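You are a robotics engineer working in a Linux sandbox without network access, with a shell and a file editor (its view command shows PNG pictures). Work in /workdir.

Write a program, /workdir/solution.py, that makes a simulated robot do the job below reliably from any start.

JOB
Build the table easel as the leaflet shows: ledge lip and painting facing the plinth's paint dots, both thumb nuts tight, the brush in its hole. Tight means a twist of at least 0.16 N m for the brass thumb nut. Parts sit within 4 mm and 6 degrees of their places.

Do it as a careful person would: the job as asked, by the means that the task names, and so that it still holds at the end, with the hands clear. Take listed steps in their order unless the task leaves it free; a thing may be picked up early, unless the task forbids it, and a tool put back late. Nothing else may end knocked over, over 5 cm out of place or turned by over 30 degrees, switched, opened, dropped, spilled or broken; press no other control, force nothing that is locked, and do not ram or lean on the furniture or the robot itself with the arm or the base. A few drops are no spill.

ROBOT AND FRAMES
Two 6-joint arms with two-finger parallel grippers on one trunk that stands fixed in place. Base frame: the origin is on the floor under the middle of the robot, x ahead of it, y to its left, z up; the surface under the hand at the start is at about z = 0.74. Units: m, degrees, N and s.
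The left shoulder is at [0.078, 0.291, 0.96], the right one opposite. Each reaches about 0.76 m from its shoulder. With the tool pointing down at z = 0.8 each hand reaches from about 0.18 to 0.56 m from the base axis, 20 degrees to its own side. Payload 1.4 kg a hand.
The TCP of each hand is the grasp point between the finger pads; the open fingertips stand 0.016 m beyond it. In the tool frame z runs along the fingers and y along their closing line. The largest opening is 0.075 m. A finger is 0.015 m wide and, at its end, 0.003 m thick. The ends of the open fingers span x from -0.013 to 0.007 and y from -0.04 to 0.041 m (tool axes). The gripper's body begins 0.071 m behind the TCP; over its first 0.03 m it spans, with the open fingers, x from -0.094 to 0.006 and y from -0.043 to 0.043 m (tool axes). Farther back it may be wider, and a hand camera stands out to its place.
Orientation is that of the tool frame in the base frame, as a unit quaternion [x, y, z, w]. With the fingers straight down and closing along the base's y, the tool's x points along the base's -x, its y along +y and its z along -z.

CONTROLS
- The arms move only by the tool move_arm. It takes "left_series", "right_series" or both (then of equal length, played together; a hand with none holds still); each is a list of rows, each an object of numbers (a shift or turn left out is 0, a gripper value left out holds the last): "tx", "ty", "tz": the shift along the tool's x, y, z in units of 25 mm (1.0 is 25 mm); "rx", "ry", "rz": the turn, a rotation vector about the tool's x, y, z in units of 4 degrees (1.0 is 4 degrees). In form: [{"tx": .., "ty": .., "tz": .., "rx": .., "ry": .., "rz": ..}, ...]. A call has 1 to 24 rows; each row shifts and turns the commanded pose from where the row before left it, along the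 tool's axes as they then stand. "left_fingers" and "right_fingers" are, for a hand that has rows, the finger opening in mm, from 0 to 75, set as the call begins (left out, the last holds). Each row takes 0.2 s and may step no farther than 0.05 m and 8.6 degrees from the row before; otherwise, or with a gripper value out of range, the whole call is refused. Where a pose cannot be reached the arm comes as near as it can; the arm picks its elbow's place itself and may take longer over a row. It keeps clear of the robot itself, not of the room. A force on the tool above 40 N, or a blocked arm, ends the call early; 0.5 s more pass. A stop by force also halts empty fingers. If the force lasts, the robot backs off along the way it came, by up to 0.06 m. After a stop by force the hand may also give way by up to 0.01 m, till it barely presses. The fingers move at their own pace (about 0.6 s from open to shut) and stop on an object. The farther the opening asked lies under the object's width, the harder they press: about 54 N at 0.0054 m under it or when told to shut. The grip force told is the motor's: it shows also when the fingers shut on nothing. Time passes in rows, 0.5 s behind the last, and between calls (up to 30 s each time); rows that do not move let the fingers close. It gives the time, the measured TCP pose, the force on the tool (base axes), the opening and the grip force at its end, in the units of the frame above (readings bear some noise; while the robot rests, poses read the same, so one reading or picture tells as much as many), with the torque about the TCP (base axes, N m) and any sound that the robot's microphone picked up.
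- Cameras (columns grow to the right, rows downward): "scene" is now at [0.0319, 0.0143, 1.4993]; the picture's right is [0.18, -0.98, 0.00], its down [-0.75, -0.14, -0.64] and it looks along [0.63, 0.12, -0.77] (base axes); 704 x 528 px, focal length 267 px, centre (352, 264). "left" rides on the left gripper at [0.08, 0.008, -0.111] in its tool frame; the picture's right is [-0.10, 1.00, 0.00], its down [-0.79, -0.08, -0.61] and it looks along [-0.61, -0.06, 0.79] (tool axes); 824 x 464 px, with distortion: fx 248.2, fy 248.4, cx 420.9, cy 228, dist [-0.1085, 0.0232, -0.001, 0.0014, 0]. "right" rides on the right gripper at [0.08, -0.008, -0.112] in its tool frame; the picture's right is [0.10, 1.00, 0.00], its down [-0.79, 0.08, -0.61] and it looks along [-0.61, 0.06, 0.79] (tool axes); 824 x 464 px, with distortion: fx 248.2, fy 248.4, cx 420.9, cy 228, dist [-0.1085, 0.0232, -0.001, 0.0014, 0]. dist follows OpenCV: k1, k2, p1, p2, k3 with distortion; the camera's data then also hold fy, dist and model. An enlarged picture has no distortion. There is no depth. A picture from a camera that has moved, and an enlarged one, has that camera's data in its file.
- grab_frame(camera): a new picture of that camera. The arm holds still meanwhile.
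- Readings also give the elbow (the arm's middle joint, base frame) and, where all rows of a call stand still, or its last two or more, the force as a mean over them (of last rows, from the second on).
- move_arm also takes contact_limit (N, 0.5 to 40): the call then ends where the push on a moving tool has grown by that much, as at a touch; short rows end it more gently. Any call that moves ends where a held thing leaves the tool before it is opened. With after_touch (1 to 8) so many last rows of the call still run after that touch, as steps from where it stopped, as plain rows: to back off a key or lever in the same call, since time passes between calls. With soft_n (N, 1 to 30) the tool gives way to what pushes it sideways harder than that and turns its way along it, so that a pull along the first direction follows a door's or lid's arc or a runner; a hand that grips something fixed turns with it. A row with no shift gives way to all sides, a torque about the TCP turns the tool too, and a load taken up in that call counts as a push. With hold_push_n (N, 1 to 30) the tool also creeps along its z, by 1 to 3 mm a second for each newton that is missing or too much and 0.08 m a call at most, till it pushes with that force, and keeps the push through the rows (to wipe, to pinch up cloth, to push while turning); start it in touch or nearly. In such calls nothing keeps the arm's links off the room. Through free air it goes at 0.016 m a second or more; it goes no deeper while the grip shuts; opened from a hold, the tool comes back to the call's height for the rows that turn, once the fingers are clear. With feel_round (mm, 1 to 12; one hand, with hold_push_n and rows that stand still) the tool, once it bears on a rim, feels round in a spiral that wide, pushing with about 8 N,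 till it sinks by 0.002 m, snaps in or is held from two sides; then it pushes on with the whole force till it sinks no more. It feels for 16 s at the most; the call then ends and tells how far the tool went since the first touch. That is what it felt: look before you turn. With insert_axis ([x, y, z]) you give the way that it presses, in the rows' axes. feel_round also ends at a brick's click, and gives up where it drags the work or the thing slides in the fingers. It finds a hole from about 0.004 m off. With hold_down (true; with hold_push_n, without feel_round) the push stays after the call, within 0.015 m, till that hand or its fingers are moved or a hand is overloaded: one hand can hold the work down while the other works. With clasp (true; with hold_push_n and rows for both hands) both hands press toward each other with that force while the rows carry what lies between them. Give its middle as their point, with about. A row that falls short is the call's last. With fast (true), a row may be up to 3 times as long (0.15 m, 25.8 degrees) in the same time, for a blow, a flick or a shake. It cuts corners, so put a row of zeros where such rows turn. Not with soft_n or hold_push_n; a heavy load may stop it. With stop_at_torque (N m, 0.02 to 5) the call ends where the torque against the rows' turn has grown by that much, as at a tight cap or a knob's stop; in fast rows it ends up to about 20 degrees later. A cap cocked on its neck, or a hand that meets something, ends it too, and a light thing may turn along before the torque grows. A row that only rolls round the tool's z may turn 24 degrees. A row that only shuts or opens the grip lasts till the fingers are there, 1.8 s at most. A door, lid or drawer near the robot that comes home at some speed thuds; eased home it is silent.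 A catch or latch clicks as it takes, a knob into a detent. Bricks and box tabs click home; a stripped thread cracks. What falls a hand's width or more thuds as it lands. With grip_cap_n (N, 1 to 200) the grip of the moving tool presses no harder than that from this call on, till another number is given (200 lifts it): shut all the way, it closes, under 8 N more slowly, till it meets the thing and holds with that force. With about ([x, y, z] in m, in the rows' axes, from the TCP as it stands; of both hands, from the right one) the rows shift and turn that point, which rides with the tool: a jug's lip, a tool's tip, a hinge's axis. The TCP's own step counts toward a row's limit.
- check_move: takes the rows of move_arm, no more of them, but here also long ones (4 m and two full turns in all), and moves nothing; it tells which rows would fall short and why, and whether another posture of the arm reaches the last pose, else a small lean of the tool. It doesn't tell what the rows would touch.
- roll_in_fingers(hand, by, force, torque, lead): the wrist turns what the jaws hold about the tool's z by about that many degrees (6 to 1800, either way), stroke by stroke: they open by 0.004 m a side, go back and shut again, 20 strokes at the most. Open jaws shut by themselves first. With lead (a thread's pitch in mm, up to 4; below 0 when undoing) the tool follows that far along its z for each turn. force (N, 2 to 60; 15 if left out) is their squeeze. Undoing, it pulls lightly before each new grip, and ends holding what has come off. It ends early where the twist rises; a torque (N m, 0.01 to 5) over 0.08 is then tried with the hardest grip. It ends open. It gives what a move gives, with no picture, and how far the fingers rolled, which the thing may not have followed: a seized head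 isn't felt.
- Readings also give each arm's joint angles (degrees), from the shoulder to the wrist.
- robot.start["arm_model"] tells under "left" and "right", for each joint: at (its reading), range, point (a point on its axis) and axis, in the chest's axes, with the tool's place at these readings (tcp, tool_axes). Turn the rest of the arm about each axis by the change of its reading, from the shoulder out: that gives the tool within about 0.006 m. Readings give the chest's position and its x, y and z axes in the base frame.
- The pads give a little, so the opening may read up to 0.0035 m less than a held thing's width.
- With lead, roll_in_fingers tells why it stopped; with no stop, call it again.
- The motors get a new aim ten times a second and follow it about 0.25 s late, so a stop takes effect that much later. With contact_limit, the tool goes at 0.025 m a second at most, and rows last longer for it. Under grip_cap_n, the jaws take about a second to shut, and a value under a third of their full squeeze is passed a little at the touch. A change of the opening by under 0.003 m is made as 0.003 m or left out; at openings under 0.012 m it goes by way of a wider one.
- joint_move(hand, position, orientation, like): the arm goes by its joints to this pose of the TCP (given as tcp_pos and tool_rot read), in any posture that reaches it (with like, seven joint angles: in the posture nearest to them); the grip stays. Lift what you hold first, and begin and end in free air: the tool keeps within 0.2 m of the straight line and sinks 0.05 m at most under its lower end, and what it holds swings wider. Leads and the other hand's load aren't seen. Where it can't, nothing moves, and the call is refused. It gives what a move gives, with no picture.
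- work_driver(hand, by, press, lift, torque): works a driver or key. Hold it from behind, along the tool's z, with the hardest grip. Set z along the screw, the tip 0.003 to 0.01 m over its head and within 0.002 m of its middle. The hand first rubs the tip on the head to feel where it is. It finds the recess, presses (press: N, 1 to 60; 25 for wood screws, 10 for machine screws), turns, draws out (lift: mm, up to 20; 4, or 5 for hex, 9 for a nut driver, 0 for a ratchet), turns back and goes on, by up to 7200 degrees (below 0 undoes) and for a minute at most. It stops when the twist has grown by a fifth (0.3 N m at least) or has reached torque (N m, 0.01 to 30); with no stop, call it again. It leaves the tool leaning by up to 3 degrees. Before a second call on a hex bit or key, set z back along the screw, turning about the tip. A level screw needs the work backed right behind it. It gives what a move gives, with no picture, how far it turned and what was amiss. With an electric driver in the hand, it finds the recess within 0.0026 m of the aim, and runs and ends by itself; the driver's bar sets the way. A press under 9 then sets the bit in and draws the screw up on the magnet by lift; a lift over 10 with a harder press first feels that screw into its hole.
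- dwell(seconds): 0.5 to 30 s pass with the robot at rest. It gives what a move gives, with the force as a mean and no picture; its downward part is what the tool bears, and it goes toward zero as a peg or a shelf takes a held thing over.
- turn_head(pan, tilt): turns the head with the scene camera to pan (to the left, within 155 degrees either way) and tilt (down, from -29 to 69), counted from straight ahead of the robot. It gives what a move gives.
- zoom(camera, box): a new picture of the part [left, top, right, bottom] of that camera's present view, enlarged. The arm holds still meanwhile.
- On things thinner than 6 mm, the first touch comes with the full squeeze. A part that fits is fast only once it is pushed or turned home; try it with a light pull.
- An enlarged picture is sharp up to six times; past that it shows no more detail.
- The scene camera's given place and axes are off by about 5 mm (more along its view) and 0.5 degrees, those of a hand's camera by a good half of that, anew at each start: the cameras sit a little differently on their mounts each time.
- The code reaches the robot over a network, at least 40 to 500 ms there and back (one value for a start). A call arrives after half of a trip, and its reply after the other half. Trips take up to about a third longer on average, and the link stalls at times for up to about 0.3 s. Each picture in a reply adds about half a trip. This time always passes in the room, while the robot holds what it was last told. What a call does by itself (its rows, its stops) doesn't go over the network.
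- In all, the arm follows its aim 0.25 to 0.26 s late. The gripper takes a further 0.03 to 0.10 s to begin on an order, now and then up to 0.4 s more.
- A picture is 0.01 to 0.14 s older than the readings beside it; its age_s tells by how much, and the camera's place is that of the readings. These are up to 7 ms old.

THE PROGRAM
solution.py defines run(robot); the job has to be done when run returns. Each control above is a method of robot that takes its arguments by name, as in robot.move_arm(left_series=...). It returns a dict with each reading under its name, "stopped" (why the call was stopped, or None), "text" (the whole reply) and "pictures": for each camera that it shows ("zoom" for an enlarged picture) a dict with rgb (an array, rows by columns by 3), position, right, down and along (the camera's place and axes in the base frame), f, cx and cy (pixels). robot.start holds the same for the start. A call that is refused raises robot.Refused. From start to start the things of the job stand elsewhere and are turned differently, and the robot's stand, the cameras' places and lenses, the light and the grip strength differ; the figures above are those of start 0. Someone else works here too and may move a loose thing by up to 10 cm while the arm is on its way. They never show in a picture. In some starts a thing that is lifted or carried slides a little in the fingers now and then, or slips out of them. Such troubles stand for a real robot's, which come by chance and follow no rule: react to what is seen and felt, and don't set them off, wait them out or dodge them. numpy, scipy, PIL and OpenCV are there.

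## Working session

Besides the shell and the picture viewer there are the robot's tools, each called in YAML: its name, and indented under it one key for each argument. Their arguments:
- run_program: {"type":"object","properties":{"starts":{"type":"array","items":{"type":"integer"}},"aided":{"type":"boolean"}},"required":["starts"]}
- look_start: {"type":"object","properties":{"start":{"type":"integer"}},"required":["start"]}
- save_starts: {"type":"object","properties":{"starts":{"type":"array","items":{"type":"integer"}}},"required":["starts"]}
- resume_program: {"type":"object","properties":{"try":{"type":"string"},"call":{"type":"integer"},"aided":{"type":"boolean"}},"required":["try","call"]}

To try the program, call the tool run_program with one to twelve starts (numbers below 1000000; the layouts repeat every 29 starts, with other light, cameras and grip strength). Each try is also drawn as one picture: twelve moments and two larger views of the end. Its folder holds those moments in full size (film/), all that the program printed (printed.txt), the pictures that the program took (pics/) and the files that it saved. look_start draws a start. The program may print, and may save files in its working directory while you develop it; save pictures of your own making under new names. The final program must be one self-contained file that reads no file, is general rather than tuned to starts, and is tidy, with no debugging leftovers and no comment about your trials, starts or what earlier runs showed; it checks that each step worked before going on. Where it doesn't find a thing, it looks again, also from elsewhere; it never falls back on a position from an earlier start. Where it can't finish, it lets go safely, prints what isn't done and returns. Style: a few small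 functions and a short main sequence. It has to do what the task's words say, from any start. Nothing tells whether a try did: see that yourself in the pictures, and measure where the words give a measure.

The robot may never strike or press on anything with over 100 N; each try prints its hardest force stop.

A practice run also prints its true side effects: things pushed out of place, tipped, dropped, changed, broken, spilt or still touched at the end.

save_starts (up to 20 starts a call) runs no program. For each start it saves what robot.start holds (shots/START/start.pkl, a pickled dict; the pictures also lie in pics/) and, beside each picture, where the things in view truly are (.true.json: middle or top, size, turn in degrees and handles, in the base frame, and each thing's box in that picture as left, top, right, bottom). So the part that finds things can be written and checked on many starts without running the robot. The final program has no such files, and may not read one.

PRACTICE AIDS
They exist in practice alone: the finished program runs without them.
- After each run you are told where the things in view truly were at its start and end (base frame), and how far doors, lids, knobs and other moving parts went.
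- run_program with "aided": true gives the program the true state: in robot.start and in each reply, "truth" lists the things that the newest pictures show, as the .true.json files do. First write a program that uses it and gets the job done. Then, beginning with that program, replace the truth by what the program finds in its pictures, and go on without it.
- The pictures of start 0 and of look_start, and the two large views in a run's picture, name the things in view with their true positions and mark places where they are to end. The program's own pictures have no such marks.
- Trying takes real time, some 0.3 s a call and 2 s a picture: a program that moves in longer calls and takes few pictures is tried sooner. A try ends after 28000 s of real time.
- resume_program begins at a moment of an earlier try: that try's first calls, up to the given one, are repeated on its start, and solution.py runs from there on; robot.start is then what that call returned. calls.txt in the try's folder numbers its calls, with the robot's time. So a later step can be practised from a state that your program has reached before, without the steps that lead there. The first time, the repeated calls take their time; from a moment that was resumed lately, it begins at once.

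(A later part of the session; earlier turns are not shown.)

View /tmp/m.png

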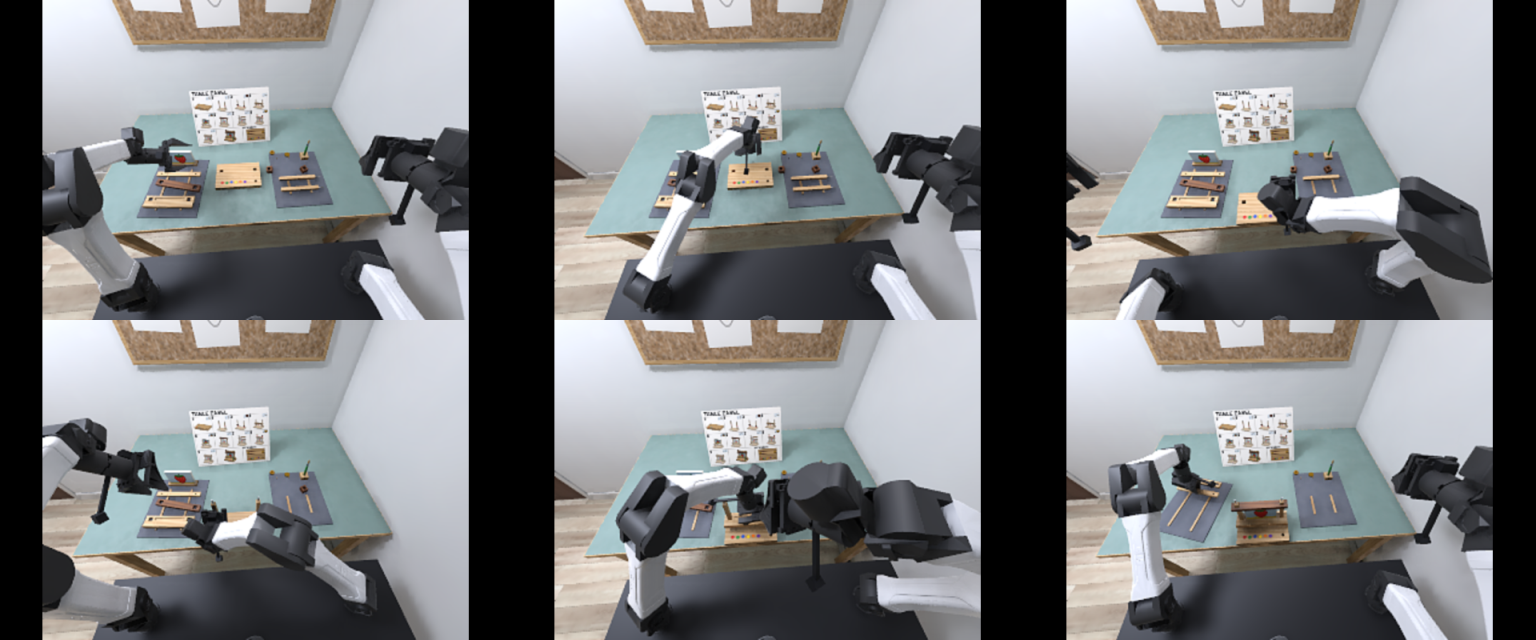

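```bash
cd /workdir; wc -l src/*.py; cat src/a_geometry.py src/b_shapes.py src/c_vision.py
```

```text
    92 src/a_geometry.py
   169 src/b_shapes.py
   171 src/c_vision.py
   223 src/d_world.py
   229 src/e_arm.py
   160 src/f_plan.py
   204 src/g_bench.py
   189 src/h_skills.py
   173 src/i_fit.py
   185 src/j_job.py
   129 src/z_debug.py
  1924 total
"""Builds the table easel.

Lengths are in mm and angles in degrees; a pose is a 4 x 4 matrix. The parts are found by fitting
their outlines to the pictures, and the same fits calibrate the soft arms against the plinth.
"""
import contextlib
import functools
import itertools

import cv2
import numpy as np
from numpy.linalg import inv, norm
from scipy.spatial import ConvexHull
from scipy.spatial.transform import Rotation

cv2.setNumThreads(1)
rng = np.random.default_rng(0)
UP = np.eye(4)


class Trouble(Exception):
    """A step did not work."""


class NoWay(Trouble):
    """A place cannot be reached without a collision."""


# ---------------------------------------------------------------- poses

def shift(x=0.0, y=0.0, z=0.0):
    x, y, z = np.broadcast_arrays(x, y, z)
    T = np.zeros(x.shape + (4, 4)) + np.eye(4)
    T[..., 0, 3], T[..., 1, 3], T[..., 2, 3] = x, y, z
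    return T


def turn(axis, angle):
    i, j = {'x': (1, 2), 'y': (2, 0), 'z': (0, 1)}[axis]
    a = np.radians(angle)
    T = np.zeros(np.shape(a) + (4, 4)) + np.eye(4)
    T[..., i, i] = T[..., j, j] = np.cos(a)
    T[..., j, i], T[..., i, j] = np.sin(a), -np.sin(a)
    return T


def pose(place, rotation):
    T = shift(*np.moveaxis(np.asarray(place, float), -1, 0))
    T[..., :3, :3] = rotation.as_matrix()
    return T


def twist(v):
    """The pose of a shift v[:3] and a rotation vector v[3:]."""
    v = np.array(v, float)
    return pose(v[..., :3], Rotation.from_rotvec(v[..., 3:], degrees=True))


def untwist(T):
    return np.concatenate([T[..., :3, 3], Rotation.from_matrix(T[..., :3, :3]).as_rotvec(degrees=True)], -1)


def apply(T, points):
    return points @ np.swapaxes(T[..., :3, :3], -1, -2) + T[..., None, :3, 3]


def between(A, B, steps):
    """Poses on the straight way from A (left out) to B."""
    return A @ twist(np.linspace(0, 1, steps + 1)[1:, None] * untwist(inv(A) @ B))


def products(*lists):
    """Every product of one pose from each list."""
    out = np.eye(4)[None]
    for poses in lists:
        out = (out[:, None] @ np.reshape(poses, (1, -1, 4, 4))).reshape(-1, 4, 4)
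    return out


def pointing(heading, tilt):
    """Tool orientations: fingers down, then swung by tilt toward the heading."""
    return products(turn('z', heading), turn('y', 180 - np.asarray(tilt, float)))


def yaw(T):
    return np.degrees(np.arctan2(T[1, 0] - T[0, 1], T[0, 0] + T[1, 1]))


def lean(T):
    return np.degrees(np.arccos(np.clip(T[..., 2, 2], -1, 1)))


# ---------------------------------------------------------------- shapes

def some(items, count):
    return items[np.linspace(0, len(items) - 1, min(count, len(items))).astype(int)]


def square(x, y, half_x, half_y=None):
    return np.array([[-1, -1], [1, -1], [1, 1], [-1, 1]]) * [half_x, half_y or half_x] + [x, y]


def circle(x, y, radius, corners=24):
    a = np.arange(corners) * 2 * np.pi / corners
    return np.c_[np.cos(a), np.sin(a)] * radius + [x, y]


def level(outline, *heights):
    return np.vstack([np.c_[outline, np.full(len(outline), z)] for z in heights])


def box(x, y, z):
    return np.array(list(itertools.product(x, y, z)), float)


class Shape:
    """Convex solids with points along their edges, and spots whose colour is known."""

    def __init__(self, spacing=3.0):
        self.spacing, self.solids, self.corners = spacing, [], np.zeros((0, 3))
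        self.edges = np.zeros((0, 5, 3))  # point, direction, the normals of both faces, number of the feature
        self.features = 0
        self.spots, self.spot_colours = np.zeros((0, 2, 3)), np.zeros(0, int)  # point and normal

    def _edge(self, a, b, normals):
        count = max(1, round(norm(b - a) / self.spacing))
        rows = [[a + (b - a) * (i + 0.5) / count, (b - a) / norm(b - a), *normals, [self.features] * 3]
                for i in range(count)]
        self.edges = np.concatenate([self.edges, rows])

    def paint(self, points, normal, colour):
        if colour:
            self.spots = np.concatenate([self.spots, [[p, normal] for p in points]])
            self.spot_colours = np.r_[self.spot_colours, [COLOURS.index(colour)] * len(points)]
        return self

    def solid(self, corners, colour=None):
        hull, self.features = ConvexHull(corners), self.features + 1
        normals = hull.equations[:, :3]
        self.solids.append(np.unique(hull.equations.round(5), axis=0))
        for i, (triangle, neighbours) in enumerate(zip(hull.simplices, hull.neighbors)):
            for k, j in enumerate(neighbours):
                if j > i and normals[i] @ normals[j] < 0.9999:
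                    self._edge(*corners[np.delete(triangle, k)], normals[[i, j]])
            a, b, c = corners[triangle]
            count = int(norm(np.cross(b - a, c - a)) / (16 * self.spacing ** 2) + rng.random())
            if count:
                self.paint(rng.dirichlet([2, 2, 2], count) @ [a, b, c], normals[i], colour)
        self.planes = np.vstack(self.solids)
        self.firsts = np.cumsum([0] + [len(s) for s in self.solids[:-1]])
        thinned = np.unique((self.edges[:, 0] / max(5, self.spacing)).round(), axis=0, return_index=True)[1]
        self.corners = np.vstack([self.corners, corners])
        self.points = np.vstack([some(self.corners, 80), self.edges[thinned, 0]])
        self.low, self.high = self.corners.min(0), self.corners.max(0)
        return self

    def mark(self, outline, z, colour='dark', facing=1):
        """A hole, groove or dot in a level face."""
        ring, normal = level(outline, z), np.array([0, 0, facing])
        self.features += 1
        for a, b in zip(ring, np.roll(ring, -1, 0)):
            self._edge(a, b, [normal, normal])
        keep = ~np.all((self.spots[:, 0] > ring.min(0) - 1) & (self.spots[:, 0] < ring.max(0) + 1), 1)
        self.spots, self.spot_colours = self.spots[keep], self.spot_colours[keep]
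        inner = ring[::max(1, len(ring) // 4)]
        self.paint(ring.mean(0) + 0.35 * (inner - ring.mean(0)), normal, colour)
        return self

    def distance(self, points):
        """About how far points lie outside the shape (below 0: inside)."""
        heights = points @ self.planes[:, :3].T + self.planes[:, 3]
        return np.maximum.reduceat(heights, self.firsts, -1).min(-1)

    def hides(self, eye, points, grow):
        """Whether the shape, grown a little, stands between the eye and each point."""
        here = points @ self.planes[:, :3].T + self.planes[:, 3] - grow
        there = self.planes[:, :3] @ eye + self.planes[:, 3] - grow
        crossing = here / (here - there + 1e-9)
        enters = np.maximum.reduceat(np.where(here > 0, np.where(there > 0, 2, crossing), 0), self.firsts, 1)
        leaves = np.minimum.reduceat(np.where((there > 0) & (here <= 0), crossing, 1), self.firsts, 1)
        return ((enters < leaves) & (leaves < 1)).any(1)


COLOURS = ['dark', 'wood', 'walnut', 'brass', 'green', 'red', 'board']
TABLE = 740.0
POST_X, POST_Y, BRUSH_HOLE = 25.0, 85.0, (-45.0, -85.0)


def plinth_shape():
    shape = Shape(4).solid(box((-70, 70), (-110, 110), (-25.5, 0)), 'wood').mark(circle(*BRUSH_HOLE, 6.65, 16), 0)
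    for y in (-POST_Y, POST_Y):
        shape.mark(square(POST_X, y, 8.3), 0)
    for i, colour in enumerate(['red', 'green', None, None, None, None]):
        shape.mark(circle(-43.5 - 2.3 * (i % 2), 76.7 - 21.7 * i, 7.9, 12), 0, colour)
    return shape


def bar_shape(x, half_height, hole, colour):
    shape = Shape().solid(box(x, (-108, 108), (0.4 - half_height, half_height)), colour)
    for y in (-POST_Y, POST_Y):
        shape.mark(hole + [0, y], half_height).mark(hole + [0, y], -half_height, facing=-1)
    return shape


def board_shape(x, y, *fittings):
    """A board whose middle lies at x, y from the canvas or brush that stands on it."""
    shape = Shape(6).solid(box((x - 160, x + 160), (y - 130, y + 130), (0.5, 8)), 'board')
    for corners in fittings:
        shape.solid(corners + [x, y, 0], 'wood')
    return shape


def lathe(shape, colour, *profile, corners=16):
    """Adds a round solid, given as pairs of height and radius."""
    return shape.solid(np.vstack([level(circle(0, 0, r, corners), z) for z, r in profile]), colour)


@functools.cache
def hand_shape(opening):
    """Fingers, body, motor and camera, in the tool frame."""
    shape = Shape(7)
    for side in (-1, 1):
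        sections = [((-2, 6), 3, 16), ((-16, 7), 7, 0), ((-88, 7), 30, -58)]
        rings = [box(x, side * (opening / 2 + np.array([0, thick])), [z]) for x, thick, z in sections]
        shape.solid(np.vstack(rings[:2])).solid(np.vstack(rings[1:]))
    wide = max(45, opening / 2 + 35)
    shape.solid(box((-94, 7), (-wide, wide), (-101, -58))).solid(level(circle(-44, 0, 35, 8), -200, -101))
    return shape.solid(box((-10, 90), (-14, 14), (-140, -126))).solid(box((79, 105), (-21, 21), (-140, -112)))


LINKS = [Shape(20).solid(box((-42, 42), (-48, 48), (-30, 300))),
         Shape(14).solid(np.vstack([box((-95, 40), (-42, 42), [-30]), box((-95, -25), (-38, 38), [275])])),
         Shape(14).solid(box((-36, 36), (-42, 42), (0, 105)))]
SHAPES = {
    'plinth': plinth_shape(),
    'upright': lathe(Shape().solid(np.vstack([level(square(0, 0, 6.4), -103, 77), level(square(0, 0, 8), -100, 74)]),
                                   'wood'), None, (77, 3), (103, 3), corners=12),
    'spacer': Shape(2).solid(level(square(0, 0, 14.85), -11.5, 12), 'walnut')
    .mark(square(0, 0, 8.6), 12).mark(square(0, 0, 8.6), -12, facing=-1),
    'ledge': bar_shape((-37.4, 16), 8, square(0, 0, 8.6), 'wood').mark(square(0, 0, 6.75, 66), 8, None)
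    .solid(box((-37.4, -32.6), (-108, 108), (8, 12))),
    'canvas': Shape().solid(box((-6, 6), (-65, 65), (-50, 50))).paint(box([-6], (-18, 0, 18), (-8, 4)), [-1, 0, 0], 'red'),
    'clamp bar': bar_shape((-16, 16), 8, square(0, 0, 8.6), 'walnut').mark(square(0, 0, 6.75, 66), -8, None, -1),
    'rail': bar_shape((-12, 12), 5, circle(0, 0, 3.65, 12), 'wood'),
    'nut': lathe(lathe(Shape(2), 'brass', (-2.5, 13.2), (-1.5, 13.8), (6.4, 13.8), (7.5, 13.2), corners=24),
                 'brass', (-7.5, 7.8), (-2.5, 7.8)).mark(circle(0, 0, 3.25, 16), 7.5),
    'brush': lathe(lathe(lathe(Shape(4), 'green', (-67.5, 6), (0, 5.8), (25.5, 5)), None, (25.5, 5), (43, 4.7)),
                   None, (43, 4.7), (52, 5), (67, 2)),
    'bar board': board_shape(-131, 0, box((-130, 87), (-60, -50), (8, 16)), box((-130, 87), (50, 60), (8, 16)),
                             box((116, 145), (-75, 75), (8, 22))),
    'upright board': board_shape(-120, 60, box((-100, 0), (-50, -40), (8, 16)), box((-100, 0), (50, 60), (8, 16)),
                                 box((100, 140), (-80, -40), (8, 30)), box((118, 122), (18, 22), (8, 18)),
                                 box((118, 122), (88, 92), (8, 18))),
    'room': Shape(500).solid(box((-400, 1200), (-1500, 1500), (-200, 0)))
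    .solid(box((-900, 1200), (-900, -680), (0, 1000))),
    'deck': Shape(20).solid(box((-100, 157), (-460, 460), (800, 895))).solid(level(circle(65, 300, 70, 8), 895, 1010))
    .solid(level(circle(65, -300, 70, 8), 895, 1010)),
    'leaflet': Shape(10).solid(np.vstack([box((-96, 96), (-210, 210), [2]), box([36], (-210, 210), [265])])),
}


# ---------------------------------------------------------------- pictures

def ramp(value, low, high):
    return np.clip((value - low) / (high - low), 0, 1)


def colour_maps(rgb):
    """How well each pixel agrees with each of the COLOURS."""
    r, g, b = np.moveaxis(np.log(cv2.GaussianBlur(rgb.astype(np.float32), (0, 0), 0.7) + 6), -1, 0)
    bright = np.exp(np.maximum(r, g))
    warm, yellow = r - g, g - b
    glare = 0.6 * ramp(np.exp(r), 245, 255)
    return [ramp(bright, 105, 55),
            np.maximum(glare, ramp(r - b, 0.02, 0.12) * ramp(warm, -0.08, -0.02) * ramp(warm, 0.4, 0.3)
                       * ramp(yellow, 0.8, 0.55) * ramp(bright, 55, 85)),
            ramp(warm, 0.14, 0.22) * ramp(warm, 0.8, 0.6) * ramp(yellow - warm, 0.15, 0.02) * ramp(bright, 20, 35),
            np.maximum(glare, ramp(yellow, 0.4, 0.7) * ramp(warm, -0.15, -0.05) * ramp(warm, 0.5, 0.38)
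                       * ramp(bright, 45, 70)),
            ramp(warm, -0.3, -0.5) * ramp(yellow, 0.2, 0.4),
            ramp(warm, 0.5, 0.8) * ramp(yellow, 0.5, 0.3) * ramp(bright, 45, 70),
            ramp(yellow, 0.05, -0.02) * ramp(abs(warm), 0.18, 0.1) * ramp(bright, 45, 70) * ramp(bright, 250, 230)]


class Lens:
    """Where points in a camera's frame fall in its picture."""

    def __init__(self, picture):
        self.focal = np.array([picture['f'], picture.get('fy', picture['f'])])
        self.centre, self.size = np.array([picture['cx'], picture['cy']]), np.array(picture['rgb'].shape[1::-1])
        self.distortion = picture.get('dist')

    def pixels(self, points):
        depth = np.maximum(points[..., 2], 1)
        x, y = points[..., 0] / depth, points[..., 1] / depth
        if self.distortion is not None:
            k1, k2, p1, p2 = self.distortion[:4]
            r = x * x + y * y
            gain = 1 + k1 * r + k2 * r * r
            x, y = x * gain + 2 * p1 * x * y + p2 * (r + 2 * x * x), y * gain + p1 * (r + 2 * y * y) + 2 * p2 * x * y
        return np.stack([x, y], -1) * self.focal + self.centre

    def holds(self, pixels, border=3):
        return ((pixels > border) & (pixels < self.size - 1 - border)).all(-1)

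    def box(self, points):
        """A part of the picture that holds the points and shows them no finer than the shapes are modelled."""
        pixels, scale = np.clip(self.pixels(points), 0, self.size), self.focal[0] / np.median(abs(points[:, 2]))
        low, high = pixels.min(0) - 8 - 10 * scale, pixels.max(0) + 8 + 10 * scale
        half = self.size / 2 * np.clip(max(*(high - low) / self.size, scale / 2.4), 1 / 6, 1)
        middle = np.clip((low + high) / 2, half, self.size - half)
        return np.r_[middle - half, middle + half].round().astype(int).tolist()


class View(Lens):
    """A picture, prepared for matching shapes against it. Poses here are in the camera's frame."""

    def __init__(self, picture, camera):
        super().__init__(picture)
        self.camera, rgb = camera, np.ascontiguousarray(picture['rgb'])
        self.lab = cv2.GaussianBlur(cv2.cvtColor(rgb, cv2.COLOR_RGB2LAB).astype(np.float32), (0, 0), 0.7)
        gx, gy = (cv2.Sobel(self.lab, -1, i, 1 - i, scale=1 / 8) for i in (1, 0))
        xx, yy, xy = (np.einsum('ijk,ijk->ij', a, b) for a, b in ((gx, gx), (gy, gy), (gx, gy)))
        strength = xx + yy + 6 ** 2
        self.burnt = cv2.erode(np.uint8(rgb.min(-1) > 235), np.ones((3, 3), np.uint8))
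        self.maps = [np.dstack([(yy - xx) / strength, -2 * xy / strength, *colour_maps(rgb)])]
        for _ in range(5):
            self.maps.append(cv2.pyrDown(self.maps[-1]) * np.float32([1.5] * 2 + [1] * len(COLOURS)))

    def sample(self, pixels, channel, blur=0):
        maps = self.maps[blur]
        x, y = (np.clip(pixels[..., i] / 2 ** blur + 0.5, 0, maps.shape[1 - i] - 1).astype(int) for i in (0, 1))
        return maps[y, x, channel] * self.holds(pixels, 0)

    def overexposed(self, points):
        x, y = np.clip(self.pixels(points) + 0.5, 0, self.size - 1).astype(int).T
        return self.burnt[y, x] > 0

    def outline(self, edges, T):
        """Where the edge points fall, and which way the edges run there."""
        pixels = self.pixels(apply(T, edges[:, 0]))
        along = self.pixels(apply(T, edges[:, 0] + 0.1 * edges[:, 1])) - pixels
        return pixels, along / (norm(along, axis=-1, keepdims=True) + 1e-9)

    def colour_score(self, spots, colours, T, blur=0):
        seen, score = facing(spots[:, 0], spots[:, 1], T), 0
        found = self.sample(self.pixels(apply(T, spots[:, 0])), colours + 2, blur) * seen
        for colour in set(colours):
            own = colours == colour
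            score = score + found[..., own].sum(-1) / (seen[..., own].sum(-1) + 0.1) / len(set(colours))
        return score

    def edge_score(self, edges, T, blur):
        (pixels, along), seen = self.outline(edges, T), showing(edges, T)
        x, y = along[..., 0], along[..., 1]
        agreement = self.sample(pixels, 0, blur) * (x * x - y * y) + self.sample(pixels, 1, blur) * 2 * x * y
        return (agreement * seen).sum(-1) / (seen.sum(-1) + 1)

    def misses(self, edges, T, window):
        """How far each edge point lies off the nearest edge in the picture; how a twist or a swelling changes that."""
        pixels, along = self.outline(edges, T)
        across, steps = along[:, ::-1] * [1, -1], np.arange(-window - 1, window + 1.1, 0.5)
        swollen = edges[:, 0] + 0.01 * (edges[:, 2] + edges[:, 3]) * ((edges[:, 2] * edges[:, 3]).sum(1) < 0.9999)[:, None]
        nudged = self.pixels(np.vstack([apply(T @ twist(np.eye(6) * 0.01), edges[:, 0]), [apply(T, swollen)]]))
        slopes = ((nudged - pixels) * across).sum(-1).T / 0.01
        profile = 0
        for side in (-1, 0, 1):
            grid = np.float32((pixels + side * along)[:, None] + steps[:, None] * across[:, None])
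            profile = profile + cv2.remap(self.lab, grid, None, cv2.INTER_CUBIC, borderMode=cv2.BORDER_REPLICATE) / 3
        contrast = norm(profile[:, 2:] - profile[:, :-2], axis=-1)
        before, here, after, steps = contrast[:, :-2], contrast[:, 1:-1], contrast[:, 2:], steps[2:-2]
        merit = here ** 0.5 * (here >= before) * (here > after) * (here > 2.5) / (1 + (steps / window) ** 2)
        best = np.arange(len(edges)), merit.argmax(1)
        peak = steps[best[1]] + 0.25 * (before - after)[best] / ((before - 2 * here + after)[best] - 1e-6)
        return np.where(merit[best] > 0, peak, 99), slopes


def facing(points, normals, T):
    eye = inv(T)[..., :3, 3]
    return eye @ normals.T > (points * normals).sum(-1)


def showing(edges, T):
    """Edges that show: creases on a face toward the camera, and the outline of round bodies."""
    one, other = (facing(edges[:, 0], edges[:, i], T) for i in (2, 3))
    bend = (edges[:, 2] * edges[:, 3]).sum(-1)
    return (one ^ other) | one & other & ((bend < 0.8) | (bend > 0.9999))


def fit(view, shape, T, spread, in_sight):
    """Fits the shape near T. Gives its pose, that pose's covariance and a score from 0 to 1."""
    def visible(T):
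        edges = shape.edges[showing(shape.edges, T)]
        return some(edges[in_sight(T, edges[:, 0])], 400)

    edges, middle, cloud = visible(T), np.zeros(6), spread
    if len(edges) < 15:
        return T, spread, 0
    slopes = view.misses(edges, T, 1)[1][:, :6]
    spots = some(np.flatnonzero(in_sight(T, shape.spots[:, 0])), 60)
    edges = some(shape.edges[in_sight(T, shape.edges[:, 0], False)], 600)
    edges = some(edges[showing(edges, T @ twist(rng.multivariate_normal(middle, spread, 8))).any(0)], 130)
    for _ in range(14):
        width = np.sqrt(np.mean((slopes @ cloud * slopes).sum(1)))
        if width < 0.8:
            break
        blur, tries = int(np.clip(np.log2(width) - 0.3, 0, 5)), rng.multivariate_normal(middle, cloud, 200)
        poses = T @ twist(tries)
        scores = view.edge_score(edges, poses, blur) - 0.004 * (tries @ inv(spread) * tries).sum(1)
        scores += 0.5 * view.colour_score(shape.spots[spots], shape.spot_colours[spots], poses, max(blur - 1, 0))
        best = tries[np.argsort(-scores)[:16]]
        middle, cloud = best[:8].mean(0), 0.35 * cloud + 0.65 * np.cov(best.T)
    swelling = np.diag([0] * 6 + [np.hypot(0.1, 0.3 * T[2, 3] / view.focal[0]) ** -2])
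    start, T, prior = T, T @ twist(middle), np.pad(inv(spread) / 4, (0, 1)) + swelling
    for window in (4, 3, 2, 1.5):
        edges = visible(T) if window > 2 else edges
        if len(edges) < 15:
            return T, spread, 0
        (misses, slopes), step, back = view.misses(edges, T, window), np.zeros(7), np.r_[untwist(inv(T) @ start), 0]
        for _ in range(4):
            weights = min(2, 100 / len(edges)) / (1 + ((misses - slopes @ step) / (window / 3)) ** 2) ** 2
            information = slopes.T * weights @ slopes
            step = np.linalg.solve(information + prior, slopes.T @ (weights * misses) + prior @ back)
        T = T @ twist(step[:6])
    hits, features = abs(misses - slopes @ step) < 0.8, edges[:, 4, 0].astype(int)
    due = np.where(hits | ~view.overexposed(apply(T, edges[:, 0])), 1, 0.1)
    expected = inv(np.linalg.cholesky(slopes.T * due @ slopes + 20 * prior))
    weakest = np.linalg.eigvalsh(expected @ (slopes.T * hits @ slopes + 20 * prior) @ expected.T)[0]
    share = np.average(hits, weights=due * np.bincount(features)[features] ** -0.5)
    return T, inv(information + swelling + 1e-5 * np.eye(7))[:6, :6], (2 * share + weakest) / 3
```

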